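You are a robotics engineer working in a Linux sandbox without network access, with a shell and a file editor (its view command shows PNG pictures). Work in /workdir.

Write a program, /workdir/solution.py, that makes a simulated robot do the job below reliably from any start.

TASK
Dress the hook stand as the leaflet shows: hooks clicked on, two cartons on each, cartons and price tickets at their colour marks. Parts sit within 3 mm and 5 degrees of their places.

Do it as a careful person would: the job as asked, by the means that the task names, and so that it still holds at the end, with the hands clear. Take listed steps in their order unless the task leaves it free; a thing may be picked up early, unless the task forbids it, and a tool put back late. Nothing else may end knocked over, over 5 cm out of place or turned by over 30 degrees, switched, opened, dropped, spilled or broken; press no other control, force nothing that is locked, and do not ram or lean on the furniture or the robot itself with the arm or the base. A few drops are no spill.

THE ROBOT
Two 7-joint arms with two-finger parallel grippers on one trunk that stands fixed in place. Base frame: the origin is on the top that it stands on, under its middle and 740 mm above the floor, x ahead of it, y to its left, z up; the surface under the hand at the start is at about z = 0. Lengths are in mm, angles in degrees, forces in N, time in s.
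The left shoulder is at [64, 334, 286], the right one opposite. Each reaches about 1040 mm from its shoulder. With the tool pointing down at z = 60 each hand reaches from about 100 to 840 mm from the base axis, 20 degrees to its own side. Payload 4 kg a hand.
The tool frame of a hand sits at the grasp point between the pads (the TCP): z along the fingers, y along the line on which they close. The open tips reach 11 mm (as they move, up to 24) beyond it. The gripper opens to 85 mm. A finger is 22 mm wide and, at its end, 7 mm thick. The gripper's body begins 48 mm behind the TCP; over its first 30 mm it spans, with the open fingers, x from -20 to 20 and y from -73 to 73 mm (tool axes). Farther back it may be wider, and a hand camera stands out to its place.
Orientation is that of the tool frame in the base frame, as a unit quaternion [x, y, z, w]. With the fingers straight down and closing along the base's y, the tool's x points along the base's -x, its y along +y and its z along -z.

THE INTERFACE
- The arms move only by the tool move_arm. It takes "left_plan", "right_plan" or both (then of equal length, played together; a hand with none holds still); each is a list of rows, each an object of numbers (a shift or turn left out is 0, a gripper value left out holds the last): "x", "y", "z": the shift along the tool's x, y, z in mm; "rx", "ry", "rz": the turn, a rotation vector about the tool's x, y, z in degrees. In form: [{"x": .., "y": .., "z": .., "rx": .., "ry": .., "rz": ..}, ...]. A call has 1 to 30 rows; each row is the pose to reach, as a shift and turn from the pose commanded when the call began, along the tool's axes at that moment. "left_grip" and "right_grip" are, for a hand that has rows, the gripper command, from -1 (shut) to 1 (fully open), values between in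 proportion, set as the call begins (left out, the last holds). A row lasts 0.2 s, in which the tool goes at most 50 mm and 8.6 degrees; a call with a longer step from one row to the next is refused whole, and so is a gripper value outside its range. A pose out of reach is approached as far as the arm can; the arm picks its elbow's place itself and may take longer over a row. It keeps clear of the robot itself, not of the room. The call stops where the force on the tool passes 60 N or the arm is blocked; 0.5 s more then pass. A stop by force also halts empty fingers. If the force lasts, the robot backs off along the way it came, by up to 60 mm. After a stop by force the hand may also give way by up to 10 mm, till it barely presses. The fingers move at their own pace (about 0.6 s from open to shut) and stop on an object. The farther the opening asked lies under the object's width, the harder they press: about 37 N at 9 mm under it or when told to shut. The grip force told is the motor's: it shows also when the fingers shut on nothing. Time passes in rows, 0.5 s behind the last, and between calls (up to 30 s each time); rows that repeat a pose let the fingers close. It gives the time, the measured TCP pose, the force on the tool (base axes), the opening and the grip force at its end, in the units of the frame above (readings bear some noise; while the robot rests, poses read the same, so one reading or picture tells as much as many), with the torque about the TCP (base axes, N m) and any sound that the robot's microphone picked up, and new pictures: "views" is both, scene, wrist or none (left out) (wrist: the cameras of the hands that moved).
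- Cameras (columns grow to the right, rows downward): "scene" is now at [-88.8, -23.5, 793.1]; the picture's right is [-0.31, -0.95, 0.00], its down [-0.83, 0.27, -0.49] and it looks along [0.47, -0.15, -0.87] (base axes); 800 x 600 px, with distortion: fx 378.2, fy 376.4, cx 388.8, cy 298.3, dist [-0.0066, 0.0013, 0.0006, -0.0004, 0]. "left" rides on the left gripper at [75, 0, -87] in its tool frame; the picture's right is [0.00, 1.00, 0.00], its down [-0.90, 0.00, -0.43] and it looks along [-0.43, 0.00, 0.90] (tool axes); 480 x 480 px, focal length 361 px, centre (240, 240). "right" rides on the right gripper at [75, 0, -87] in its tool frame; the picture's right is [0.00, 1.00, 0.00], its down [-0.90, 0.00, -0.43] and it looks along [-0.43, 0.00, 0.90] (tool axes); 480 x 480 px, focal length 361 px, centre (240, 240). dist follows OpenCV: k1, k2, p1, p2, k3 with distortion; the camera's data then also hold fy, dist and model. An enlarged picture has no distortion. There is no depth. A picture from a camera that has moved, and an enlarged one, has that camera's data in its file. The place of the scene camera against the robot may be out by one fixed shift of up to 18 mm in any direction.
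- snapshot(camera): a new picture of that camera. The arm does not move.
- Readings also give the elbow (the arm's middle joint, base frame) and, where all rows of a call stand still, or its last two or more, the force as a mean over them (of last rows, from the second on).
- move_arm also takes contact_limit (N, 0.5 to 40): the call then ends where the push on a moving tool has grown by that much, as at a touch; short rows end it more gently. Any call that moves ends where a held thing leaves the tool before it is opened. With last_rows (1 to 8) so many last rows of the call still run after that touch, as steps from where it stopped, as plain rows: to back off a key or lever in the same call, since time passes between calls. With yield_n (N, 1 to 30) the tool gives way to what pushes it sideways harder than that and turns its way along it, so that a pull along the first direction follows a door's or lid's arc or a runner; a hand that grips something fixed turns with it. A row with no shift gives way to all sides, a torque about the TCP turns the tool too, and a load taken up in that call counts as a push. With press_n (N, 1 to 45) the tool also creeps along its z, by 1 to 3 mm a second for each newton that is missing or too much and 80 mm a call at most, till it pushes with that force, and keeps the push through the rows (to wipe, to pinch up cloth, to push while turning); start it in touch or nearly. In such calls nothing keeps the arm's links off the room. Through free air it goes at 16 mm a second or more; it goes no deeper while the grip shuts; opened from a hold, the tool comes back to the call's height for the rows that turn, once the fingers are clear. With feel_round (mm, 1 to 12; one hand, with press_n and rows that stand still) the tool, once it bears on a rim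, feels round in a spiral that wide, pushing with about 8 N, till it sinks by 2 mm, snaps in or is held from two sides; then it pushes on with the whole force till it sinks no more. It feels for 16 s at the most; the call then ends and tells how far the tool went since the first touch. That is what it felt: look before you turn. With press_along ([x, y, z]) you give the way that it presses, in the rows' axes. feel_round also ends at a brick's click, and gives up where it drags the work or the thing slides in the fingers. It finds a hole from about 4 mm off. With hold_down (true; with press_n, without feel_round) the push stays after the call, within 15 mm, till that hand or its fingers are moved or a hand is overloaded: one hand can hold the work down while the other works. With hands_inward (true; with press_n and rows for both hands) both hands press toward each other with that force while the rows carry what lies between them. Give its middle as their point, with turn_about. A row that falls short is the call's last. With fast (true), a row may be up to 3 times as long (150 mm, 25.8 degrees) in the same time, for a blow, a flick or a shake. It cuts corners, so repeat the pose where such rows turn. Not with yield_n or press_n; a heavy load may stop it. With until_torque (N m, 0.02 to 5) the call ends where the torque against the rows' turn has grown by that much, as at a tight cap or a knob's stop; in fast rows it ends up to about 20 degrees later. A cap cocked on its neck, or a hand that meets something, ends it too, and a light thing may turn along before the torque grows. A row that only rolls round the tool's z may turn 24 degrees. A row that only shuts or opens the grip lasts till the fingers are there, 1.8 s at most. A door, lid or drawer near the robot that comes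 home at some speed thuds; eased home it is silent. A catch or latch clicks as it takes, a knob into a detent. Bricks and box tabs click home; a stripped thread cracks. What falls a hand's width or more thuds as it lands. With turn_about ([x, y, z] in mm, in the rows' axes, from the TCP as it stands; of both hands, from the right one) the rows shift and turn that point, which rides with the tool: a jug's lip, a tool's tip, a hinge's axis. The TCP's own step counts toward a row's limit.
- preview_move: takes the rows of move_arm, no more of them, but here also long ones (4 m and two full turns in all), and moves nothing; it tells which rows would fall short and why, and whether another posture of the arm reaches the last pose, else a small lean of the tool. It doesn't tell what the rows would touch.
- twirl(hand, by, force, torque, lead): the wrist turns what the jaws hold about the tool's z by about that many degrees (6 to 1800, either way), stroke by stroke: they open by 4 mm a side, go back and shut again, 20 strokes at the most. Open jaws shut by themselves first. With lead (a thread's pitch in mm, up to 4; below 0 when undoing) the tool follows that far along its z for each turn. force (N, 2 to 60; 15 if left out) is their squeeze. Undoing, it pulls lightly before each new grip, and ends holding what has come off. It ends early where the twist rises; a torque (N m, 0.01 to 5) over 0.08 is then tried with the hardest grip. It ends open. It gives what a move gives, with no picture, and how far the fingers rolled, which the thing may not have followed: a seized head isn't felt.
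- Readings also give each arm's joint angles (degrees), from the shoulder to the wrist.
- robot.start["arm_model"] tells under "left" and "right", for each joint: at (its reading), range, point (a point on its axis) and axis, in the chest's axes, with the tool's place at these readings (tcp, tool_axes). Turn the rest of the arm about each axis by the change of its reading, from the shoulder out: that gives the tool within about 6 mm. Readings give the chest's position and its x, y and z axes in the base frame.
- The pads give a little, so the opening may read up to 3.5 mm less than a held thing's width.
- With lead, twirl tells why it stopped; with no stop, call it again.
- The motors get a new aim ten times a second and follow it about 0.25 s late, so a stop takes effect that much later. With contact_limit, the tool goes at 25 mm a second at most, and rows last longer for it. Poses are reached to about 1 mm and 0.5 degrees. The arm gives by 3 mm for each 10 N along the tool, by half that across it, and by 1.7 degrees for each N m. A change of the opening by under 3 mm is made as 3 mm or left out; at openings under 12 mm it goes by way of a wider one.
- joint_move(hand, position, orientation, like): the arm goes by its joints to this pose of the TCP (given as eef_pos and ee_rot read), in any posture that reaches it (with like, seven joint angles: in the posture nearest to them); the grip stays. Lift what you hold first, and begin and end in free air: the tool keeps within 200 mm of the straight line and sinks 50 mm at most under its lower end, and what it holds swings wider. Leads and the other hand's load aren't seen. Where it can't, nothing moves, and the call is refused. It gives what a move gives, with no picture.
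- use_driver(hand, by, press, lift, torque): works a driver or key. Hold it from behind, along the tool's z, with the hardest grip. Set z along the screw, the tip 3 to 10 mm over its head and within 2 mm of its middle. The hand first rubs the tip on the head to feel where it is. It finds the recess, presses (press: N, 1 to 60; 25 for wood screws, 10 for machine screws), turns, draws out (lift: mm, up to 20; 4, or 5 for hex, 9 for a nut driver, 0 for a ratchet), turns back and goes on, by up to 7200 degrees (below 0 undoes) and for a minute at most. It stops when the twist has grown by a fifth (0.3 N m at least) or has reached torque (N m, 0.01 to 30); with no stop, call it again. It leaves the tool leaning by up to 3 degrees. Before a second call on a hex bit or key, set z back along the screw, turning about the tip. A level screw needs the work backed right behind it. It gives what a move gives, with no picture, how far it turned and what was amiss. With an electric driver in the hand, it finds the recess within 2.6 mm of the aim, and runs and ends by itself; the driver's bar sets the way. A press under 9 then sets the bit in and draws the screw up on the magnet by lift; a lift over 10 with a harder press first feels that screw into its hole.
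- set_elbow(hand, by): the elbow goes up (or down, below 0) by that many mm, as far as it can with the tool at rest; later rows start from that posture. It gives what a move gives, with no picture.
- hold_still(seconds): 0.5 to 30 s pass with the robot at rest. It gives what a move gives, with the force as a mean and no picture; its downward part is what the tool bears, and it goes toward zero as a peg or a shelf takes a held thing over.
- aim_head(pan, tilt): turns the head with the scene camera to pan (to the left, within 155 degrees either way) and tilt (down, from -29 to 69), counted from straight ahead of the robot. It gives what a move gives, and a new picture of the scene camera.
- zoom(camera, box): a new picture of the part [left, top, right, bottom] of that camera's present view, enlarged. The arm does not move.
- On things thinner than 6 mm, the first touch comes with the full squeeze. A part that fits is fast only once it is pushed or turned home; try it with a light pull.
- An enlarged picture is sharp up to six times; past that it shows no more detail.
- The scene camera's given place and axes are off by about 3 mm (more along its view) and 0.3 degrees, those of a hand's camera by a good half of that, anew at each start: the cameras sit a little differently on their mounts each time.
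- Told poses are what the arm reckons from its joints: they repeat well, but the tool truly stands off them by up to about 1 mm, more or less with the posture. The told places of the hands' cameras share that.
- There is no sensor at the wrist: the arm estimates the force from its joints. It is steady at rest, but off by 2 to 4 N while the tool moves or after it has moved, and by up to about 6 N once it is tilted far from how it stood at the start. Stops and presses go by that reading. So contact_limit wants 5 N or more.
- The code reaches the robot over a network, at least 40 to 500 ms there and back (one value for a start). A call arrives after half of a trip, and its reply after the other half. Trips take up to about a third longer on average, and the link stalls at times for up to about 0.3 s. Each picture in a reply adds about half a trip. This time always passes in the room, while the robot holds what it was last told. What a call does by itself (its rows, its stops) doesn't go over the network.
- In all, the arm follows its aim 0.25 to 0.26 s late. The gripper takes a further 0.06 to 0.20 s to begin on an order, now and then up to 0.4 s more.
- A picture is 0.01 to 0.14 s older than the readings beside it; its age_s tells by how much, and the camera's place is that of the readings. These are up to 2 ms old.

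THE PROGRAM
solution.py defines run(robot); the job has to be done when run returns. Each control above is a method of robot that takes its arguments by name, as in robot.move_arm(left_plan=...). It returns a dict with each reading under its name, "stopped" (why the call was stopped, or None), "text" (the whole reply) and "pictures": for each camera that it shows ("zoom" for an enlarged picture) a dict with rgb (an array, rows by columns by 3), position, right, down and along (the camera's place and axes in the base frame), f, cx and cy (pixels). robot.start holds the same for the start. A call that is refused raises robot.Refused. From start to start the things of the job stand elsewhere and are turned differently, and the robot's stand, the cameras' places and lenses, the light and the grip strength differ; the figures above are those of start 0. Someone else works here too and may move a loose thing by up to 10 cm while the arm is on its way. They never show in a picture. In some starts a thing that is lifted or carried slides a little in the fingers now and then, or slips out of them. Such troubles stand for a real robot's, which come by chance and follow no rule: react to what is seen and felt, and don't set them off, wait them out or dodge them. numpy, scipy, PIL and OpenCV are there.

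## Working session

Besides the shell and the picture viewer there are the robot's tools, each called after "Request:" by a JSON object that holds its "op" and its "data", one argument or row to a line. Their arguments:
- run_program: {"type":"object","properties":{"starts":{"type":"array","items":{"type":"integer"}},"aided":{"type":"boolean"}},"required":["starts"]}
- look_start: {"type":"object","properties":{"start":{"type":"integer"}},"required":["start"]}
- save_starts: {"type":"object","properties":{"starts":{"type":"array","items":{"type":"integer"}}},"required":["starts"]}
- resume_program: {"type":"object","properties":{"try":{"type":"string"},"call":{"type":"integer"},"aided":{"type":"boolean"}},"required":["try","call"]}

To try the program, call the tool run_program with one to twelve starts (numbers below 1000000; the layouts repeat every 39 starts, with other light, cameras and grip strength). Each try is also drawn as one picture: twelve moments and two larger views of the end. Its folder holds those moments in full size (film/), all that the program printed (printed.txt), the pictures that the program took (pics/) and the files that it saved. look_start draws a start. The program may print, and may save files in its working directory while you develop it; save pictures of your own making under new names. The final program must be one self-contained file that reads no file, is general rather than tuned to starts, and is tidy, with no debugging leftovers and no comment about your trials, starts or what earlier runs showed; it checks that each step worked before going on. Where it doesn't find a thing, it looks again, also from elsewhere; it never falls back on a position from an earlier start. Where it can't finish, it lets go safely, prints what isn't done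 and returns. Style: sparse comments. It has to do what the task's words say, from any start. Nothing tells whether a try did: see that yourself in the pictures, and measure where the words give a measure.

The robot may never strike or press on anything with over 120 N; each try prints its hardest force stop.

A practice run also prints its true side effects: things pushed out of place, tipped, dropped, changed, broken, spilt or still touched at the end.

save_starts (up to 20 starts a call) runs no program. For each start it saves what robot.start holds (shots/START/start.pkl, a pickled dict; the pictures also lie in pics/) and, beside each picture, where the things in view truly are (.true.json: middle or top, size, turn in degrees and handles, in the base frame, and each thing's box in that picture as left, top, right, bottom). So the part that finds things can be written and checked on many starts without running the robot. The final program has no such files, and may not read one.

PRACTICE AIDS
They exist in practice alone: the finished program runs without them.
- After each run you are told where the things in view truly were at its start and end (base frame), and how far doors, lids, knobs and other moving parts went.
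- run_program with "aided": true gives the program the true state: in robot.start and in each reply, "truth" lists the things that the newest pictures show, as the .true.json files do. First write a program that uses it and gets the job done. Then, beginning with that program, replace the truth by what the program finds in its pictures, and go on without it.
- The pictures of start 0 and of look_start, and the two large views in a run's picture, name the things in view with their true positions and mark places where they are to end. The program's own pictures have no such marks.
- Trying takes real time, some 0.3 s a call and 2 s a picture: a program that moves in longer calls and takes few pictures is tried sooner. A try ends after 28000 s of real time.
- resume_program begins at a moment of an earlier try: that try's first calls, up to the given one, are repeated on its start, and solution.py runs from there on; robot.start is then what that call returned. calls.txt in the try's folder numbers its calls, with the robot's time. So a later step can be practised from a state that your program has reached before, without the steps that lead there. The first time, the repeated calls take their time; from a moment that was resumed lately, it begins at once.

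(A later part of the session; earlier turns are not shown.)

```bash
cd /workdir && cat src/a_geom.py src/c_arm.py
```

```text
"""Dress the hook stand in the leaflet's order: hooks, back cartons, front cartons, tickets.

Lengths are in mm and angles in degrees; poses are 4 x 4 matrices in the base frame.
"""
import contextlib
import copy
import functools
import itertools
import math
import re
from collections import Counter, namedtuple

import cv2
import numpy as np
from scipy import ndimage
from scipy.spatial.transform import Rotation


class Trouble(Exception):
    """A step did not work out; the caller looks again and plans anew."""


class OutOfReach(Trouble):
    """The arm would not get along these rows, and hasn't begun them."""


# ---------------------------------------------------------------- geometry

def pose(x=0.0, y=0.0, z=0.0, yaw=0.0, pitch=0.0, roll=0.0):
    a, b, c = math.radians(yaw), math.radians(pitch), math.radians(roll)
    ca, sa, cb, sb, cc, sc = math.cos(a), math.sin(a), math.cos(b), math.sin(b), math.cos(c), math.sin(c)
    return np.array([[ca * cb, ca * sb * sc - sa * cc, ca * sb * cc + sa * sc, x],
                     [sa * cb, sa * sb * sc + ca * cc, sa * sb * cc - ca * sc, y],
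                     [-sb, cb * sc, cb * cc, z],
                     [0.0, 0.0, 0.0, 1.0]])


def frame(position, axes=np.eye(3)):
    M = np.eye(4)
    M[:3, :3], M[:3, 3] = axes, position
    return M


inv = np.linalg.inv


def carry(M, points):
    """Points taken through one pose or through a stack of poses."""
    points = np.asarray(points, float)
    shift = M[..., :3, 3] if points.ndim == 1 else M[..., None, :3, 3]
    return points @ np.swapaxes(M[..., :3, :3], -1, -2) + shift


def unit(v):
    return v / (np.linalg.norm(v, axis=-1, keepdims=True) + 1e-9)


def moved(M, shift):
    return frame(M[:3, 3] + shift, M[:3, :3])


def raised(M, dz):
    return moved(M, (0.0, 0.0, dz))


def heading(M):
    return math.degrees(math.atan2(M[1, 0], M[0, 0]))


def level(X, z):
    return pose(*X[:2, 3], z, heading(X))


def apart(A, B, at=(0.0, 0.0, 0.0)):
    """Distance (of the point `at`) and angle between two poses."""
    cosine = (np.trace(A[:3, :3].T @ B[:3, :3]) - 1) / 2
    return np.linalg.norm(carry(A, at) - carry(B, at)), math.degrees(math.acos(np.clip(cosine, -1, 1)))


def between(A, B, s):
    turn = Rotation.from_matrix(A[:3, :3].T @ B[:3, :3]).as_rotvec()
    return frame(A[:3, 3] + s * (B[:3, 3] - A[:3, 3]), A[:3, :3] @ Rotation.from_rotvec(s * turn).as_matrix())


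def toward(A, B, distance):
    return between(A, B, distance / max(apart(A, B)[0], distance))


def line(A, B, step, turn=8.0):
    """Poses from A (left out) to B."""
    distance, angle = apart(A, B)
    n = max(1, math.ceil(distance / step), math.ceil(angle / turn))
    return [between(A, B, i / n) for i in range(1, n + 1)]


def box(xs, ys, zs, place=np.eye(4)):
    span = np.array([xs, ys, zs], float)
    return place @ frame(span.mean(1)), np.abs(span[:, 1] - span[:, 0]) / 2


ZENITH = np.array([0.0, 0.0, 1e7])


class Boxes:
    def __init__(self, boxes):
        boxes = list(boxes)
        self.frames = np.array([b[0] for b in boxes]).reshape(-1, 4, 4)
        self.halves = np.array([b[1] for b in boxes]).reshape(-1, 3)

    def __iter__(self):
        return zip(self.frames, self.halves)

    def at(self, X):
        return list(zip(X @ self.frames, self.halves))

    def local(self, points, pick=slice(None)):
        F = self.frames[pick]
        return (points[None] - F[:, None, :3, 3]) @ F[:, :3, :3]

    def clearance(self, centres, radii):
        """Smallest gap between any of these balls and any box."""
        radii = np.broadcast_to(radii, centres.shape[:-1]).ravel()
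        centres = centres.reshape(-1, 3)
        extent = (np.abs(self.frames[:, :3, :3]) @ self.halves[..., None])[..., 0]
        middle, gap = self.frames[:, :3, 3], 60.0
        low, high = (centres - radii[:, None]).min(0) - gap, (centres + radii[:, None]).max(0) + gap
        near = np.all((middle + extent > low) & (middle - extent < high), axis=1)
        if not near.any():
            return gap
        out = np.abs(self.local(centres, near)) - self.halves[near, None]
        distance = np.linalg.norm(np.maximum(out, 0), axis=2) + np.minimum(out.max(2), 0)
        return min(gap, float((distance - radii).min()))

    def entry(self, eye, points, grow=0.0):
        """Where each sight line, counted from 0 at the eye to 1 at its point, first meets a box."""
        if not len(self.frames) or not len(points):
            return np.full(len(points), np.inf)
        if len(points) > 1024:
            return np.concatenate([self.entry(eye, some, grow) for some in np.array_split(points, len(points) // 1024 + 1)])
        start = self.local(eye[None])
        way = self.local(points) - start
        way[np.abs(way) < 1e-9] = 1e-9
        half = self.halves[:, None] + grow
        a, b = (-half - start) / way, (half - start) / way
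        enter, leave = np.minimum(a, b).max(2), np.maximum(a, b).min(2)
        return np.where((enter < leave) & (leave > 0), enter, np.inf).min(0)

    def crossed(self, eye, points, until=1.0, grow=0.0):
        return self.entry(eye, points, grow) < until

    def heights(self, points):
        """How high the boxes stand over these spots."""
        return ZENITH[2] * (1 - self.entry(ZENITH, points * (1, 1, 0)))


# ---------------------------------------------------------------- the things

class Shape:
    """Boxes that bound a thing, and points along the edges by which a camera knows it."""

    def __init__(self, solid, drawn, middle, bevels=(), wire=None, step=3.0, rests=(), two_faced=False):
        self.solid, self.drawn = Boxes(solid), Boxes(drawn)
        self.middle = np.array(middle, float)
        self.twins = [pose(), pose(yaw=180)] if two_faced else [pose()]
        rows, inner = [], []
        for (F, half), bevel in itertools.zip_longest(self.drawn, bevels, fillvalue=0.0):
            ticks = [np.linspace(-0.75, 0.75, 2 + int(h / step / 2)) * h if h > 4 else [0] for h in half]
            inner += list(carry(F, list(itertools.product(*ticks))))
            for a in np.flatnonzero(half > 0.7 * step):
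                b, c = (a + 1) % 3, (a + 2) % 3
                n = max(2, round(2 * (half[a] - 1) / step))
                for sb, sc, t in itertools.product((-1, 1), (-1, 1), (np.arange(n) + 0.5) / n * 2 - 1):
                    p = np.zeros(3)
                    p[[a, b, c]] = t * (half[a] - 1), sb * half[b], sc * half[c]
                    rows.append([*carry(F, p), *F[:3, a], *(sb * F[:3, b]), *(sc * F[:3, c]), bevel, 0])
        if wire is not None:
            for (p, q), side in itertools.product(zip(wire, wire[1:]), (-1, 1)):
                rows.append([*((p + q) / 2), *unit(q - p), *np.zeros(6), WIRE, side])
        rows = np.array(rows)
        self.points, self.along, self.face_a, self.face_b = np.split(rows[:, :12], 4, axis=1)
        self.radius, self.side = rows[:, 12], rows[:, 13]
        self.hull, self.inner = self.points[::max(1, len(rows) // 70)], np.array(inner)
        self.rests = [self.laid(turn) for turn in rests]

    def laid(self, turn):
        """The thing so turned and lying on z = 0, its middle over the origin."""
        lowest = (carry(turn, self.points)[:, 2] - WIRE * np.abs(self.side)).min()
        x, y, _ = carry(turn, self.middle)
        return moved(turn, (-x, -y, -lowest))

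    def is_level(self, X):
        return any(rest[2, :3] @ X[2, :3] > 0.998 for rest in self.rests)

    def differs(self, A, B):
        """How far the thing's edges move from one pose to the other."""
        return min(np.linalg.norm(carry(A @ twin, self.hull) - carry(B, self.hull), axis=1).max() for twin in self.twins)


# Stand: origin on the table under the middle of the rail, x to its front.
STATIONS = (-129.0, -43.0, 43.0, 129.0)
PLATE, RAIL_TOP, HOOK_SEAT = 12.0, 175.0, 151.0
SLOT_X, SLOT_TOP = 118.0, 21.7
MARKS = [box((84, 100), (y - 27, y + 27), (PLATE - 1, PLATE + 0.05)) for y in STATIONS]
CARTON_X = (27.3, 55.3)
# Hook: origin under the middle of the clip, x along the loop.
WIRE, WIRE_SLOPE, HOOK_TIP = 2.0, 5.0, 85.0
LOOP = pose(7.15, 0, 2.0, pitch=-WIRE_SLOPE)
# Carton and ticket: origin under their middle, x through their faces.
EYE_LOW, EYE_TOP = 78.0, 89.0
COLOURS = ("red", "green", "blue", "yellow")


def make_stand():
    body = [box((-35, 135), (-190, 190), (1.2, PLATE)), box((-4, 4), (-172, 172), (HOOK_SEAT - 0.3, RAIL_TOP - 1.7))]
    body += [box((-8, 8), (172 * s, 188 * s), (PLATE, 178)) for s in (-1, 1)]
    body += [box((SLOT_X - 6, SLOT_X + 6), (y - 30.2, y + 30.2), (PLATE, SLOT_TOP)) for y in STATIONS]
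    body += [box((-2.5, 2.5), (-172, 172), (RAIL_TOP - 3, RAIL_TOP - 0.3))]
    ribs = [box((-4, 4), (y + 15.8 * s, y + 21.8 * s), (RAIL_TOP - 2, RAIL_TOP + 5)) for y in STATIONS for s in (-1, 1)]
    return Shape(body + ribs, body + MARKS, (60, 0, 60), bevels=(3, 0, 2, 2), step=5.0)


def make_hook():
    clip = [box((4.15 * s, 7.15 * s), (-15, 15), (0, 24)) for s in (-1, 1)] + [box((-7.15, 7.15), (-15, 15), (24, 28))]
    side = np.linspace(1, 68, 23)
    bend = np.radians(np.linspace(-90, 90, 9)[1:-1])
    wire = [(s, -8, 0) for s in side] + [(68 + 8 * math.cos(a), 8 * math.sin(a), 0) for a in bend]
    wire += [(s, 8, 0) for s in side[::-1]]
    loop = [box((0, 74), (6 * s, 10 * s), (-2, 2), LOOP) for s in (-1, 1)] + [box((73, 78), (-8, 8), (-2, 2), LOOP)]
    rests = [pose(pitch=WIRE_SLOPE), pose(pitch=-90), pose(pitch=4, roll=90), pose(pitch=4, roll=-90),
             pose(pitch=13, roll=180), pose(roll=180)]
    return Shape([box((-7.15, 7.15), (-15, 15), (0, 28))] + loop, clip, (30, 0, 10), bevels=(0, 0, 1), wire=carry(LOOP, wire), rests=rests)


def make_carton():
    body, tab = box((-11, 11), (-27, 27), (0, 68)), (-0.7, 0.7)
    rim = [box(tab, (-23, 23), (68, EYE_LOW)), box(tab, (-23, 23), (EYE_TOP, 97))]
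    rim += [box(tab, (14 * s, 23 * s), (EYE_LOW - 1, EYE_TOP + 1)) for s in (-1, 1)]
    return Shape([body, box(tab, (-23, 23), (68, 97))], [body] + rim, (0, 0, 45),
                 rests=[pose(), pose(pitch=-90), pose(roll=90)], two_faced=True)


def make_ticket():
    card = [box((-1.5, 1.5), (-25, 25), (0, 38))]
    return Shape(card, card, (0, 0, 19), step=2.0, rests=[pose(), pose(pitch=-90)], two_faced=True)


STAND, HOOK, CARTON, TICKET = make_stand(), make_hook(), make_carton(), make_ticket()
SEAMS = Boxes((F @ pose(*(side * half * axis)), half * (1 - axis) + 1.5 * axis)
              for F, half in [next(iter(STAND.solid)), *MARKS] for axis in np.eye(3)[:2] for side in (-1, 1))
RACK_FLOOR, RACK_TOP = 8.0, 17.0
TABLE = box((-3000, 3000), (-3000, 3000), (-100, 0))
POCKET = Boxes([box((-6, 6), (-32, 32), (0, RACK_TOP)), box((-19, 19), (-36, 36), (0, RACK_FLOOR - 0.5))])


# ---------------------------------------------------------------- the hand

FULL_GAP = 85.0
CAMERA = frame((75, 0, -87), np.array([[0, 1, 0], [-0.9023, 0, -0.4311], [-0.4311, 0, 0.9023]]).T)
CAMERA_SQUINT = 25.54
HIGH = 420.0


def tip_reach(gap):
    """How far the finger tips stand beyond the TCP at this opening."""
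    return math.sqrt(57.5 ** 2 - (gap / 2 - 5.7) ** 2) - 33.0


@functools.lru_cache(maxsize=64)
def hand_balls(gap):
    """Balls (x, y, z, radius in the tool frame) that fill the gripper, its camera and the wrist."""
    g, t = gap / 2, tip_reach(gap)
    knuckle = np.array([np.interp(gap, (0, 34, 58, 85), (56, 61, 62.5, 62)),
                        np.interp(gap, (0, 34, 58, 85), (-61, -70, -77, -87))])
    heel, outer, root = np.array([g + 7.5, t - 43]), np.array([g + 25.5, t - 50]), np.array([13.0, -78.0])
    finger = [(x, g + 3.6, t - 3.5 - z, 3.6) for x in (-7.5, -2.5, 2.5, 7.5) for z in range(0, 31, 6)]
    finger += [(x, g + 8, t - z, 5.5) for x in (-3, 3) for z in (10, 18, 26, 34)]
    for a, b, n, xs in ((heel, outer, 2, (-7, 7)), (outer, knuckle, 6, (-7, 7)), (heel, root, 5, (-13, 0, 13))):
        finger += [(x, *(a + (b - a) * s), 7.0) for x in xs for s in np.linspace(0, 1, n + 1)[:n + (b is knuckle)]]
    finger += [(0, 10, -63, 15), (11, 4, -59, 10), (11, 13, -59, 10), (0, 23, -80, 20), (0, 48, -80, 9)]
    finger += [(56, 11, -149, 17), (56, 33, -149, 17)]
    body = [(0, 0, -z, 40) for z in (120, 150, 185, 220)] + [(0, 0, -z, 48) for z in (265, 309)]
    body += [(-42, 0, -92, 19), (-42, 0, -112, 19), (81, 0, -100, 21), (48, 0, -118, 9), (62, 0, -112, 9)]
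    finger = np.array(finger)
    return np.vstack([finger, finger * (1, -1, 1, 1), body])


def looking(target, distance, side, slant):
    """Tool pose whose camera sees the target from the heading `side`, `slant` away from straight above."""
    R = pose(yaw=side, pitch=slant - CAMERA_SQUINT, roll=180)
    return moved(R, np.array(target, float) - carry(R @ CAMERA, (0, 0, distance)))


class Reach:
    """The arm with its elbow up: joint angles, room to the joint limits and where the links lie."""

    def __init__(self, model, chest):
        points = np.array(model["point"]) + chest
        self.shoulder = np.array([points[0, 0], points[0, 1], points[1, 2]])
        self.upper = np.linalg.norm(points[3] - points[1])
        self.fore = np.linalg.norm(points[5] - points[3])
        self.hand = np.linalg.norm(np.array(model["tcp"]) + chest - points[5])
        self.sense = np.sign(model["axis"][0][2])
        self.home = pose(self.shoulder[0] + 360, self.shoulder[1], HIGH, roll=180)
        self.folded = pose(self.shoulder[0] + 400, self.shoulder[1], 1020, pitch=-110, roll=180)

    def wrist(self, tools):
        return tools[..., :3, 3] - self.hand * tools[..., :3, 2]

    def solve(self, tools):
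        tools = np.reshape(tools, (-1, 4, 4))
        w = self.wrist(tools) - self.shoulder
        out, d = np.hypot(w[:, 0], w[:, 1]), np.linalg.norm(w, axis=1)
        swing = np.arctan2(w[:, 1], w[:, 0])
        bend = np.arccos(np.clip((d ** 2 - self.upper ** 2 - self.fore ** 2) / (2 * self.upper * self.fore), -1, 1))
        lift = np.arctan2(out, w[:, 2]) - np.arctan2(self.fore * np.sin(bend), self.upper + self.fore * np.cos(bend))
        forearm = Rotation.from_euler("ZY", np.stack([swing, lift + bend], 1)).as_matrix()
        Q = np.swapaxes(forearm, 1, 2) @ tools[:, :3, :3]
        twist, nod = np.arctan2(Q[:, 1, 2], Q[:, 0, 2]), np.arccos(np.clip(Q[:, 2, 2], -1, 1))
        spin = np.arctan2(-Q[:, 2, 1], Q[:, 2, 0])
        s = self.sense
        q = np.degrees(np.stack([s * swing, lift, 0 * lift, bend, -s * twist, nod, -s * spin], 1))
        room = np.min([150 - np.abs(q[:, 0]), q[:, 1] + 30, (q[:, 3] - 18) / 2, (143 - q[:, 3]) * 2.5,
                       110 - np.abs(q[:, 4]), q[:, 5] - 14, (112 - q[:, 5]) * 1.5, (166 - np.abs(q[:, 6])) / 2,
                       (out - 120) / 4], axis=0)
        elbow = self.shoulder + self.upper * np.stack(
            [np.sin(lift) * np.cos(swing), np.sin(lift) * np.sin(swing), np.cos(lift)], 1)
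        return q, room, elbow

    def room(self, tools):
        return float(self.solve(tools)[1].min())

    def lean(self, tools):
        """The upper arm's least angle from upright. Far below zero, the arm tends to wind up as it swings."""
        return float(self.solve(tools)[0][:, 1].min())

    def links(self, tools):
        elbow = self.solve(tools)[2][:, None]
        wrist = self.wrist(np.reshape(tools, (-1, 4, 4)))[:, None]
        s = np.linspace(0, 1, 5)[None, :, None]
        return np.concatenate([wrist + (elbow - wrist) * s, elbow + (self.shoulder - elbow) * s[:, 1:3]], axis=1)

    def split(self, tool):
        """The tool's turn as tilt and spin against the direction in which the arm points."""
        w = self.wrist(tool) - self.shoulder
        R = (pose(yaw=math.degrees(math.atan2(w[1], w[0])), roll=180)[:3, :3]).T @ tool[:3, :3]
        axis = np.cross((0, 0, 1), R[:, 2])
        tilt = unit(axis) * math.atan2(np.linalg.norm(axis), R[2, 2])
        rest = Rotation.from_rotvec(tilt).as_matrix().T @ R
        return np.append(tilt, math.atan2(rest[1, 0], rest[0, 0]))

    def arc(self, A, B, height, slope, bulge):
        """Poses from A to B: up to `height` at `slope`, the wrist bulging aside, the spin never wrapping."""
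        a, b = self.wrist(A)[:2], self.wrist(B)[:2]
        from_turn, to_turn = self.split(A), self.split(B)
        length = np.linalg.norm(b - a)
        run = max(length, np.linalg.norm((B - A)[:2, 3]), 30.0)
        n = math.ceil(max(run / 25, np.degrees(np.linalg.norm(to_turn - from_turn)) / 8, 3))
        s = np.linspace(0, 1, n + 1)
        aside = unit(np.array([a[1] - b[1], b[0] - a[0]]))
        xy = a + np.outer(s, b - a) + np.outer(bulge * np.sin(np.pi * s), aside)
        turn = from_turn + np.outer(s, to_turn - from_turn)
        out = xy - self.shoulder[:2]
        R = (Rotation.from_euler("ZX", np.stack([np.arctan2(out[:, 1], out[:, 0]), 0 * s + np.pi], 1))
             * Rotation.from_rotvec(turn[:, :3]) * Rotation.from_rotvec(np.outer(turn[:, 3], (0, 0, 1)))).as_matrix()
        z = np.minimum(height, np.minimum(A[2, 3] + slope * (run * s + 5), B[2, 3] + slope * (run * (1 - s) + 5)))
        z = np.maximum(z, A[2, 3] + s * (B[2, 3] - A[2, 3]))
        way = [frame((*(p + self.hand * r[:2, 2]), h), r) for p, r, h in zip(xy, R, z)]
        return np.array([M for P, Q in zip([A] + way, way + [B]) for M in line(P, Q, 30, 12)])
# ---------------------------------------------------------------- moving

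STRIDE = 45.0


def paced(way, step, reach, turn=8.0):
    """The way cut into equal rows, its first pose left out."""
    swings = np.abs(np.diff(np.unwrap(reach.solve(np.array(way))[0][:, 0], period=360)))
    costs = [max(d / step, a / turn, s / turn, 1e-6) for (d, a), s in zip(map(apart, way, way[1:]), swings)]
    marks = np.concatenate([[0], np.cumsum(costs)])
    places = np.interp(np.linspace(0, marks[-1], math.ceil(marks[-1]) + 1)[1:], marks, range(len(way)))
    return [between(way[int(s)], way[min(int(s) + 1, len(way) - 1)], s % 1) for s in places]


class Arm:
    """Sends one arm its rows, keeps track of its tool and of where it was at each sound, and takes its pictures."""

    def __init__(self, robot, side):
        self.robot, self.side = robot, side
        self.reach = Reach(robot.start["arm_model"][side], np.array(robot.start["chest position"]))
        self.seats, self.trim, self.mount, self.view = [], np.eye(4), CAMERA, None
        self.heard = {}
        self.take_in(robot.start)
        self.aim = self.tool

    def take_in(self, reply):
        self.reply = reply
        self.tool = frame(self.read("eef_pos"), Rotation.from_quat(self.read("ee_rot")).as_matrix())
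        self.gap = float(self.read("finger_gap"))

    def read(self, name):
        return np.array(self.reply[f"{self.side}_{name}"], float)

    def call(self, control, **arguments):
        try:
            self.take_in(getattr(self.robot, control)(**arguments))
        except self.robot.Refused as refusal:
            raise Trouble(str(refusal)) from refusal
        for sounds in re.findall(r"^heard(.*)", self.reply["text"], re.MULTILINE):
            self.heard.update(dict.fromkeys(re.findall(r"\w+", sounds), self.tool[:3, 3]))
        self.aim = self.tool

    def holding(self):
        return self.read("finger_force") > 4 and self.gap > 1.2

    def develop(self):
        """The camera's place is told more finely than the tool's, so the tool is taken from it."""
        picture = self.reply["pictures"][self.side]
        camera = camera_of(picture)
        seat = inv(CAMERA) @ inv(self.tool) @ camera
        self.seats.append([*seat[:3, 3], *Rotation.from_matrix(seat[:3, :3]).as_rotvec(degrees=True)])
        self.mount = CAMERA @ twist(np.mean(self.seats, axis=0)) @ self.trim
        camera = camera @ self.trim
        self.aim = self.tool = camera @ inv(self.mount)
        self.view = View(picture, camera, self.view and self.view.balance, self.fingers_at(self.tool, self.gap))
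        return self.view

    @staticmethod
    def fingers_at(tool, gap):
        balls = hand_balls(round(gap, 1))
        balls = balls[balls[:, 2] > -90]
        return np.column_stack([carry(tool, balls[:, :3]), balls[:, 3]])

    def foresee(self, tool):
        """The geometry of the view that the camera would have there."""
        view = copy.copy(self.view)
        view.camera, view.hand = tool @ self.mount, self.fingers_at(tool, FULL_GAP)
        return view

    def rows(self, legs, step):
        rows = []
        for leg in legs:
            last = rows[-1] if rows else self.aim
            rows += rows[-1:] + paced([last, *np.reshape(leg, (-1, 4, 4))], step, self.reach)
        return rows

    def send(self, rows, opening=None, look=False, touch=None, preview=False):
        order = {f"{self.side}_plan": [self.row(M) for M in rows]}
        if preview and "fall short" in (text := self.robot.preview_move(**order)["text"]):
            note("  preview", text)
            raise OutOfReach(text)
        if opening is not None:
            order[f"{self.side}_grip"] = float(np.clip(2 * opening / FULL_GAP - 1, -1, 1))
        if touch is not None:
            order["contact_limit"] = touch
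        self.call("move_arm", views="wrist" if look else "none", **order)
        stopped = self.reply["stopped"]
        if stopped and touch is not None and "as was asked" in stopped:
            return True
        if stopped:
            raise Trouble(stopped)
        self.aim = rows[-1]
        if look:
            self.develop()
        return False

    def go(self, *legs, step=STRIDE, opening=None, look=False, touch=None):
        """Go along the legs, each a pose or a way. Tells whether a touch of `touch` N ended the move."""
        rows = self.rows(legs, step)
        rows += rows[-1:] * (look and touch is None)
        chunks = np.array_split(np.array(rows), math.ceil(len(rows) / 30))
        return any(self.send(chunk, opening, look and chunk is chunks[-1], touch) for chunk in chunks)

    def fly(self, arcs, opening):
        """Go along arcs through free air, in stages, and take a picture. A stage turns the tool by less than half a turn,
        and limits the swing, which twists the upper arm the more, the more upright it stands."""
        rows = self.rows(arcs, STRIDE)
        q = self.reach.solve(np.array([self.aim, *rows]))[0]
        twists = np.abs(np.diff(np.unwrap(q[:, 0], period=360))) * np.interp(q[1:, 1], (0, 25), (1.2, 0.5))
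        turns = np.array([angle for _, angle in map(apart, [self.aim, *rows], rows)])
        spent = np.cumsum(np.maximum(twists / 50, turns / 165).clip(1 / 27))
        ends = np.searchsorted(spent, np.linspace(0, spent[-1], math.ceil(spent[-1]) + 1)[1:-1])
        stages = np.split(np.array(rows + rows[-1:]), ends)
        for stage in stages:
            self.send(stage, opening, stage is stages[-1], preview=True)
            self.raise_elbow()

    def wipe(self, M, force):
        """Go slowly to this pose while bearing down with this force."""
        rows = [self.row(row) for row in [self.aim] * 4 + line(self.aim, M, 5, 3.5)]
        self.call("move_arm", press_n=force, press_along=(-self.aim[2, :3]).tolist(), **{f"{self.side}_plan": rows})

    def row(self, M):
        step = inv(self.aim) @ M
        values = [*step[:3, 3], *Rotation.from_matrix(step[:3, :3]).as_rotvec(degrees=True)]
        return dict(zip(("x", "y", "z", "rx", "ry", "rz"), map(float, values)))

    def fingers(self, opening):
        self.go(self.aim, opening=opening)

    def joint_move(self, M):
        """Go by the joints to this pose, with the elbow up; false if that is refused."""
        with contextlib.suppress(Trouble):
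            self.call("joint_move", hand=self.side, position=M[:3, 3].tolist(), like=self.reach.solve(M)[0][0].tolist(),
                      orientation=Rotation.from_matrix(M[:3, :3]).as_quat().tolist())
            return True
        return False

    def fold(self, M):
        """Go by the joints to this pose; where that is refused, set out from elsewhere."""
        for stop in (self.reach.home, between(self.tool, M, 0.5), raised(self.reach.home, 100), between(self.reach.home, M, 0.5)):
            if self.joint_move(M):
                return
            if not self.joint_move(stop):
                with contextlib.suppress(OutOfReach):
                    self.send(self.rows([moved(self.tool, (self.reach.home - self.tool)[:3, 3] / 3)], STRIDE), preview=True)
        if not self.joint_move(M):
            raise Trouble(f"the {self.side} arm can't change its posture")

    def raise_elbow(self):
        """Undo the upper arm's twist with the tool at rest. Near upright, the elbow's height doesn't tell it."""
        q, _, elbow = self.reach.solve(self.tool)
        twist = abs(self.read("joint angles")[2])
        if q[0, 1] < 12 and 35 < twist < 100:
            self.joint_move(self.tool)
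        elif twist > 35 or np.linalg.norm(elbow[0] - self.read("elbow")) > 70:
            self.call("set_elbow", hand=self.side, by=200)

    def straighten(self):
        """Back to the posture for which moves are planned."""
        if np.abs(self.read("joint angles") - self.reach.solve(self.tool)[0]).max() > 90:
            up = raised(self.tool, max(10.0, HIGH - self.tool[2, 3]))
            for share in (0.0, 0.1, 0.25):
                with contextlib.suppress(OutOfReach):
                    self.send(self.rows([moved(up, share * (self.reach.home - up)[:3, 3])], STRIDE), preview=True)
                    break
            self.fold(self.reach.home)

    def wait(self):
        self.call("hold_still", seconds=1.0)
```

```bash
cd /workdir && sed -n 1,430p src/f_work.py
```

```text
# ---------------------------------------------------------------- looking about

def head_search(robot):
    """The head's view and the stand in it; the head turns if the stand isn't in sight."""
    picture, (pan, tilt) = robot.start["pictures"]["scene"], robot.start["head pan, tilt"]
    for turn in (0, 25, -25, 55, -55):
        if turn:
            picture = robot.aim_head(pan=float(pan + turn), tilt=float(tilt))["pictures"]["scene"]
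        view = View(picture, camera_of(picture))
        result = find_stand(view, itertools.product(range(160, 520, 110), range(-440, 441, 110)))
        if result.support > 0.5:
            return view, level(result.X, 0.0)
    raise Trouble("the stand is not in sight")


class Scout:
    """Takes one arm about the table, with the other folded out of its way, and keeps the world up to date
    with what its camera sees. The arm that is nearer to the stand does the work; the farther one only fetches."""

    def __init__(self, robot):
        head, stand = head_search(robot)
        self.nearer, self.farther = sorted((Arm(robot, side) for side in ("left", "right")),
                                           key=lambda arm: np.linalg.norm(arm.reach.shoulder - stand[:3, 3]))
        self.world = World(stand, self.nearer.reach.shoulder, self.farther.reach.shoulder)
        self.world.chart(head)
        self.load, self.in_hand = None, np.eye(4)
        self.arm, self.came_from = self.nearer, self.nearer.tool

    def planner(self, *without, arm=None):
        arm = arm or self.arm
        taker = None if arm is self.nearer else self.planner(*without, arm=self.nearer)
        return Planner(arm.reach, self.world if arm is self.arm else self.world.swapped(), (self.load, *without), taker)

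    def use(self, arm):
        if arm is not self.arm:
            self.travel(self.arm.reach.home, FULL_GAP)
            self.arm.fold(self.arm.reach.folded)
            self.arm, self.world, self.came_from = arm, self.world.swapped(), arm.reach.home
            arm.fold(arm.reach.home)
            if arm.view is None:
                self.calibrate()

    def balls(self, opening=None):
        """The hand as it is and as it is about to open or shut, with its load."""
        balls = [hand_balls(gap) for gap in {round(self.arm.gap), round(self.arm.gap if opening is None else opening)}]
        return np.vstack(balls + ([load_balls(self.load.shape, self.in_hand)] if self.load else []))

    def travel(self, B, opening=None):
        """Go to B by a clear way and take a picture there; if the arm can't follow that way, by another."""
        arm = self.arm
        for detour in (False, True):
            arm.straighten()
            arcs = self.planner().route(arm.tool, B, self.balls(opening), bool(self.load), self.came_from, detour)
            self.came_from = arm.aim = arm.tool
            with contextlib.suppress(OutOfReach):
                arm.fly(arcs, opening)
                note("travel", len(arcs), six(arm.tool), np.round(apart(arm.tool, B), 1), arm.read("joint angles").round())
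                if max(apart(arm.tool, B)) < 6:
                    return arm.view
        raise Trouble("the arm falls short")

    def viewpoints(self, target, distance, sides, slants):
        planner, reach, balls = self.planner(), self.arm.reach, self.balls(None if self.load else FULL_GAP)
        for side, slant in itertools.product(sides, slants):
            B = looking(target, distance, side, slant)
            if reach.room(B) > 4 and reach.lean(B) > -14 and lowest(B, balls) > LAYER + 15 and planner.gap(B, balls) > 18:
                yield B

    def go_to_any(self, poses):
        for B in poses:
            with contextlib.suppress(Trouble):
                return self.travel(B, None if self.load else FULL_GAP)
        return None

    def view_of(self, target, distance, sides, slants):
        """A picture from the first of these viewpoints that the hand gets to."""
        if self.go_to_any(self.viewpoints(target, distance, sides, slants)) is None:
            raise Trouble("there is no place to look from")
        return self.arm.view

    def calibrate(self):
        """Three views of the stand give its place, the camera's seat on the hand and the order of the colours."""
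        arm, world = self.arm, self.world
        for _ in range(3):
            S = world.stand
            sides = heading(S) + np.array([-65, 0, 65]) * np.sign(-arm.reach.shoulder[1])
            choices = (self.viewpoints(carry(S, (70, 0, 40)), 430, side + np.array([0, 25, -25, 50, -50]), (30, 20, 40, 10))
                       for side in sides)
            views = list(filter(None, map(self.go_to_any, choices)))
            if not views:
                break
            told = views[0].camera
            result = fit(STAND, "stand", S, views, (20, 20, 0.1, 0.02, 0.02, 3), 12,
                         blocks=Boxes(world.things()), mount=(2, 2, 3, 0.2, 0.2, 0.2))
            shown, count = world.marks(views, result.X)
            colours = [COLOURS[i] for i in shown.argmax(1)]
            plain = len(set(colours)) == len(COLOURS) and all(shown.max(1) > 0.6 * count)
            note("calibrate", six(result.X), np.round(result[1:], 2), colours, shown.max(1).round(), count)
            if result.support > 0.75 and (plain or world.colours):
                world.colours = world.colours or colours
                arm.trim = arm.trim @ inv(told) @ views[0].camera
                world.set_stand(level(result.X, 0.0))
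                return views
            self.seek_stand(arm.view)
        raise Trouble("the stand and its marks can't be made out")

    def seek_stand(self, view):
        x, y, _ = carry(self.world.stand, STAND.middle)
        result = find_stand(view, itertools.product((x - 60, x + 60), (y - 60, y + 60)))
        note("seek stand", None if result.X is None else six(result.X), np.round(result[1:], 2))
        if result.support > 0.6:
            self.world.set_stand(level(result.X, 0.0))

    def sight_stand(self, reach=3.0):
        """Measure the stand in the newest picture; false if it isn't where it was."""
        world, view = self.world, self.arm.view
        result = world.measure_stand(view, reach)
        shown, count = world.marks([view], result.X)
        astray = sum(row.sum() - row[COLOURS.index(colour)] for row, colour in zip(shown, world.colours))
        note("stand", six(result.X), np.round(result[1:], 2), round(astray), count.sum())
        if result.support < 0.64 and result.seen > 30 or astray > max(5, 0.3 * count.sum()):
            return False
        if result.seen > 70:
            world.set_stand(level(result.X, np.clip(result.X[2, 3], -2, 2)))
        return True

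    def find_stand_again(self):
        for side in (0, 50, -50):
            S = self.world.stand
            view = self.view_of(carry(S, (60, 0, 40)), 520, (heading(S) + side, heading(S)), (15, 25, 5, 35))
            if not self.sight_stand():
                self.seek_stand(view)
            if self.sight_stand():
                return
        raise Trouble("the stand can't be found")

    def stand_has_moved(self):
        """Whether the newest picture, taken for something else, plainly shows the stand out of its place."""
        result = self.world.measure_stand(self.arm.view, 3.0)
        note("  stand?", np.round(result[1:], 2)) if result.seen > 200 and result.support < 0.6 else None
        return result.seen > 200 and result.support < 0.53

    def notice(self):
        self.world.check(self.arm.view, [self.load])
        self.world.search([self.arm.view], [self.load])

    def scan(self, views):
        views[:] = *views[-5:], self.arm.view
        self.world.check(views[-1])
        self.world.search(views)
        self.world.chart(views[-1])
        if self.stand_has_moved():
            self.find_stand_again()

    def hunt(self, wanted, limit, views=()):
        """While `wanted()` lists parts, study what may be one of them, or else look over the likeliest places."""
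        views = list(views)
        for _ in range(limit):
            parts = wanted()
            if not parts:
                break
            hint = self.world.lead(parts)
            if hint is None:
                self.sweep(parts, views)
            else:
                self.study(hint, views)

    def sweep(self, parts, views):
        world, shoulder = self.world, self.arm.reach.shoulder
        want = world.likely(parts) * (np.linalg.norm(CELLS - shoulder, axis=1) < 900)

        def worth(B):
            view = self.arm.foresee(B)
            novel = min((np.linalg.norm(view.eye - old.eye) / 250 for old in views), default=1.0)
            return want[world.in_sight(view)].sum() * (0.3 + 0.7 * min(novel, 1.0))

        target = CELLS[cv2.GaussianBlur(want.reshape(GRID.shape[:2]), (0, 0), 4).argmax()] + (0, 0, 20)
        sides = math.degrees(math.atan2(*(target - shoulder)[1::-1])) + np.array([0, 45, -45, 90, -90])
        poses = [B for distance in (430, 500) for B in self.viewpoints(target, distance, sides, (10, 30, 50, -10, -30))]
        for part in parts:
            part.unsearched[np.linalg.norm(CELLS - target, axis=1) < 120] *= 0.5
        if self.go_to_any(sorted(poses, key=worth, reverse=True)[:3]):
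            note("sweep", target.round(), len(world.known()))
            self.scan(views)

    def study(self, hint, views):
        """Look at a patch closely and aslant from several sides, until it is made out or proves to be nothing."""
        world, spot, close, count = self.world, hint.spot, [], len(self.world.missing(hint.paint))
        screens = Boxes(world.screens())
        for part in world.missing(hint.paint):
            part.unstudied[np.linalg.norm((CELLS - spot)[:, :2], axis=1) < 70] *= 0.02

        def worth(tool):
            view = self.arm.foresee(tool)
            clear = view.shows(spot + CORNERS * (20, 20, 10), screens).mean()
            return clear * min(55, *(parallax([view, old], spot) for old in close), 99) - apart(tool, self.arm.tool)[1] / 20

        for _ in range(5):
            poses = sorted(self.viewpoints(spot, 330, range(0, 360, 30), (45, 30, 10, -20, -40, 60)), key=worth, reverse=True)
            if not self.go_to_any(poses[:4]):
                return
            close.append(self.arm.view)
            self.scan(views)
            if len(world.missing(hint.paint)) < count:
                return
            cloud, corner, spot, size = world.carve(close if len(close) > 1 else [*close, hint.unpack()], hint.paint, spot)
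            note("study", hint.paint, spot.round(), size)
            if size < 15 or len(close) > 2 and world.make_out(close, hint.paint, cloud, corner, spot):
                return

    def survey(self):
        """Find the hooks, the cartons and the rack of tickets."""
        world = self.world
        views = self.calibrate()
        for n, view in enumerate(views, 1):
            world.search(views[n:] + views[:n])
            world.chart(view)

        def wanted():
            racked = any(part.shape is TICKET for part in world.known())
            return [part for part in world.parts if part.X is None and not (racked and part.shape is TICKET)]

        self.hunt(wanted, 10, views)


# ---------------------------------------------------------------- the work

CARTON_SQUEEZE = 5.5
SWING = 1.2
SWUNG = pose(*CARTON.middle, pitch=-0.85) @ pose(*-CARTON.middle)
PRESSER = pose(-1, 0, 28, pitch=20, roll=180) @ pose(-11, 0, -tip_reach(0))
LOOSE = (3, 3, 1.5, 3, 2, 3)
SETTLED = {HOOK: LOOSE, CARTON: (3, 3, 0.4, 0.7, 0.3, 3), TICKET: (1, 1.5, 1.5, 1, 2, 1)}
SLIDES = sorted(itertools.product(range(0, 31, 6), range(-72, 73, 12)), key=lambda s: s[0] + abs(s[1]))


def best_of(plans):
    return max(filter(None, plans), key=lambda plan: plan.worth, default=None)


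class Dresser(Scout):
    def __init__(self, robot):
        super().__init__(robot)
        self.jobs, self.trail, self.presses = [], [], Counter()
        self.glimpse, self.shaken = None, False

    def left(self):
        return [job for job in self.jobs if not any(part.job is job for part in self.world.parts)]

    def dress(self):
        """Do the steps in their order; within a step, the job that has been tried least."""
        self.farther.fold(self.farther.reach.folded)
        self.survey()
        self.jobs, tries = jobs_for(self.world.colours), Counter()
        while self.left():
            step = self.left()[0].step
            job = min((job for job in self.left() if job.step == step), key=lambda job: tries[job.name] // 2)
            tries[job.name] += 1
            if tries[job.name] > 14:
                raise Trouble(f"the {job.name} can't be fitted")
            note("=====", job.name)
            try:
                self.do(job)
            except Trouble as trouble:
                note("TROUBLE", trouble)
                self.back_out(job)
            if self.load:
                self.put_aside(job)
            if "pop" in self.arm.heard:
                self.doubt_hook(self.arm.heard.pop("pop"))
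            if self.shaken or job.step > 0 and all(other.step > job.step for other in self.left()):
                self.inspect()

    def doubt_hook(self, spot):
        """The hook nearest to this spot has come unclicked."""
        hooks = [part for part in self.world.parts if part.shape is HOOK and part.job]
        for hook in sorted(hooks, key=lambda hook: np.linalg.norm(hook.middle - spot))[:1]:
            hook.job, self.shaken = None, bool(self.hung())

    def stand_clear(self):
        """End with nothing in the fingers and the hand well above everything."""
        with contextlib.suppress(Trouble):
            self.retrace()
            if self.load:
                self.put_aside(None)
        with contextlib.suppress(Trouble):
            if lowest(self.arm.tool, self.balls()) < RAIL_TOP + 40:
                self.travel(raised(self.arm.tool, RAIL_TOP + 50 - lowest(self.arm.tool, self.balls())))

    def do(self, job):
        """Shift, drag or clear the way until the part can be fitted, and fit it."""
        for _ in range(8):
            self.use(self.nearer)
            plan = self.choose(job)
            note("plan", plan.action, plan.part.paint, six(plan.part.X), plan.worth and round(plan.worth, 1), plan.hold and six(plan.hold.tool)[3:], plan.descent and (plan.descent.opening, len(plan.descent.way)), None if plan.spot is None else six(plan.spot))
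            if plan.action == "press":
                self.travel(raised(self.world.stand @ job.goal @ PRESSER, 70), 0.0)
                return self.press_home(plan.part, job)
            if plan.action == "drag":
                self.drag(plan)
            elif plan.action == "unhang":
                self.unhang(plan)
            elif plan.action in ("shift", "fetch"):
                self.use(self.farther if plan.action == "fetch" else self.nearer)
                self.take(plan)
                self.lift()
                self.set_down(plan.spot)
            elif self.left()[0].step < job.step:
                return None
            elif plan.part.shape is CARTON and plan.part.on_stand is not None:
                self.take(plan)
                self.arm.go(self.arm.aim, look=True)
                self.sight_load(SLIDES[:1])
                return self.settle(job)
            else:
                self.take(plan)
                self.lift()
                return self.place(job)

    def place(self, job):
        """Fit the part in the hand; when that goes wrong and it is still held, draw back and try again."""
        for nudge in (0.0, 1.0, -1.0):
            self.check_hold(job)
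            try:
                self.approach(job)
                return {HOOK: self.clip_on, CARTON: self.hang, TICKET: self.slot_in}[job.shape](job, nudge)
            except Trouble as trouble:
                note("trouble", trouble)
                self.back_out(job)
                self.glimpse = None
                if not self.load:
                    return

    def choose(self, job):
        world = self.world
        if job.step == 1:
            own = self.hung(job.goal[1, 3], 30)
            beside = [part for part in self.hung(job.goal[1, 3], 130) if part not in own and part.on_stand[0, 3] > np.mean(CARTON_X)]
            for part in own:
                part.job = None
            if own[:-1] + beside:
                return self.unhanging(own[:-1] + beside)
        kind = [p for p in world.parts if p.shape is job.shape and p.paint == job.paint and p.job is None]
        missing = [part for part in kind if part.X is None]
        if any(part.last_seen is not None for part in missing) or missing == kind:
            self.hunt(lambda: missing if all(part.X is None for part in missing) else [], 10)
        kind = [part for part in kind if part.X is not None]
        if not kind:
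            raise Trouble("the part can't be found")
        kind = [part for part in kind if part.on_stand is not None and abs(part.on_stand[1, 3] - job.goal[1, 3]) < 30] or kind
        for part in kind:
            if part.shape is HOOK and HOOK.differs(part.X, world.stand @ job.goal) < 9:
                return Plan("press", part)
        kind = [part for part in kind if world.on_plate(part.middle)] or kind
        plan = self.best_way(kind, job)
        if plan:
            return plan
        over = [other for other in self.hung() if other not in kind and world.on_plate(kind[0].middle, 20)
                and np.linalg.norm((other.middle - kind[0].middle)[:2]) < 130]
        if over:
            return self.unhanging(sorted(over, key=lambda other: abs(carry(inv(other.X), kind[0].middle)[1]) // 43))
        for part in kind:
            part.forget()
            part.tried = []
        raise Trouble("there is no way to take the part")

    def best_way(self, parts, job):
        """The best plan for one of these parts: straight to its place; else to shift it, if need be with the other arm;
        else to shift a neighbour; else to drag it. Where there is hardly room to grip it, every other try is a drag."""
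        loose = [part for part in parts if part not in self.hung()]
        too_early = self.left()[0].step < job.step and self.world.on_plate(parts[0].middle)
        plan = best_of(self.planner(part).direct(part, part.X, job) for part in parts if not too_early)
        if plan is None or plan.worth <= 10:
            plan = best_of([plan, *(self.planner(part).shifting(part, job) for part in loose)])
        if plan is None or plan.descent.ease < 3:
            fetch = best_of(self.planner(part, arm=self.farther).shifting(part, job) for part in loose)
            plan = best_of([plan, fetch and fetch._replace(action="fetch", worth=fetch.worth - 4)])
        if plan and plan.part in loose and plan.descent.ease < 2.5 and len(plan.part.tried) % 2:
            return self.planner(plan.part).dragging(plan.part) or plan
        return plan or best_of(self.clearings(loose, job)) or best_of(self.planner(part).dragging(part) for part in loose)

    def clearings(self, parts, job):
        for part, other in itertools.product(parts, self.world.known(parts)):
            if other.on_stand is None and np.linalg.norm(other.middle - part.middle) < 160:
                planner = self.planner(part, other)
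                if planner.direct(part, part.X, job) or planner.shifting(part, job):
                    yield self.planner(other).shifting(other, None)

    def hung(self, y=0.0, within=math.inf):
        """The cartons that hang about this place along the rail, the foremost first."""
        cartons = [part for part in self.world.known() if part.shape is CARTON and part.on_stand is not None]
        return sorted((part for part in cartons if abs(part.on_stand[1, 3] - y) < within), key=lambda part: -part.on_stand[0, 3])

    def job_at(self, carton):
        return min((job for job in self.jobs if job.shape is CARTON), key=lambda job: apart(job.goal, carton.on_stand)[0])

    def unhanging(self, cartons):
        """A plan to take off the first of these cartons that has none before it and that the hand gets at."""
        for part in cartons:
            if part is self.hung(part.on_stand[1, 3], 30)[0]:
                plan = self.planner(part).direct(part, part.X, self.job_at(part))
                if plan:
                    return plan._replace(action="unhang")
        raise Trouble("the carton that is in the way can't be taken off")

    def work(self, *legs, **how):
        """Move among things; the way is kept, to back out by it."""
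        self.trail.append(self.arm.aim)
        return self.arm.go(*legs, **how)

    def retrace(self):
        while self.trail:
            self.arm.go(self.trail[-1], step=15)
            self.trail.pop()

    def back_out(self, job):
        """Back to free air. A part that has left the fingers is looked for at its place, else it counts as lost."""
        arm, where = self.arm, self.arm.tool @ self.in_hand
        for _ in range(3):
            with contextlib.suppress(Trouble):
                arm.wait()
                self.retrace()
                break
        self.trail = []
        if self.load and not arm.holding():
            part, self.load = self.load, None
            part.forget()
            part.last_seen = where[:3, 3] * (1, 1, 0)
            note("dropped", part.last_seen.round())
            self.shaken |= self.world.on_plate(part.last_seen, 120) and bool(self.hung())
```

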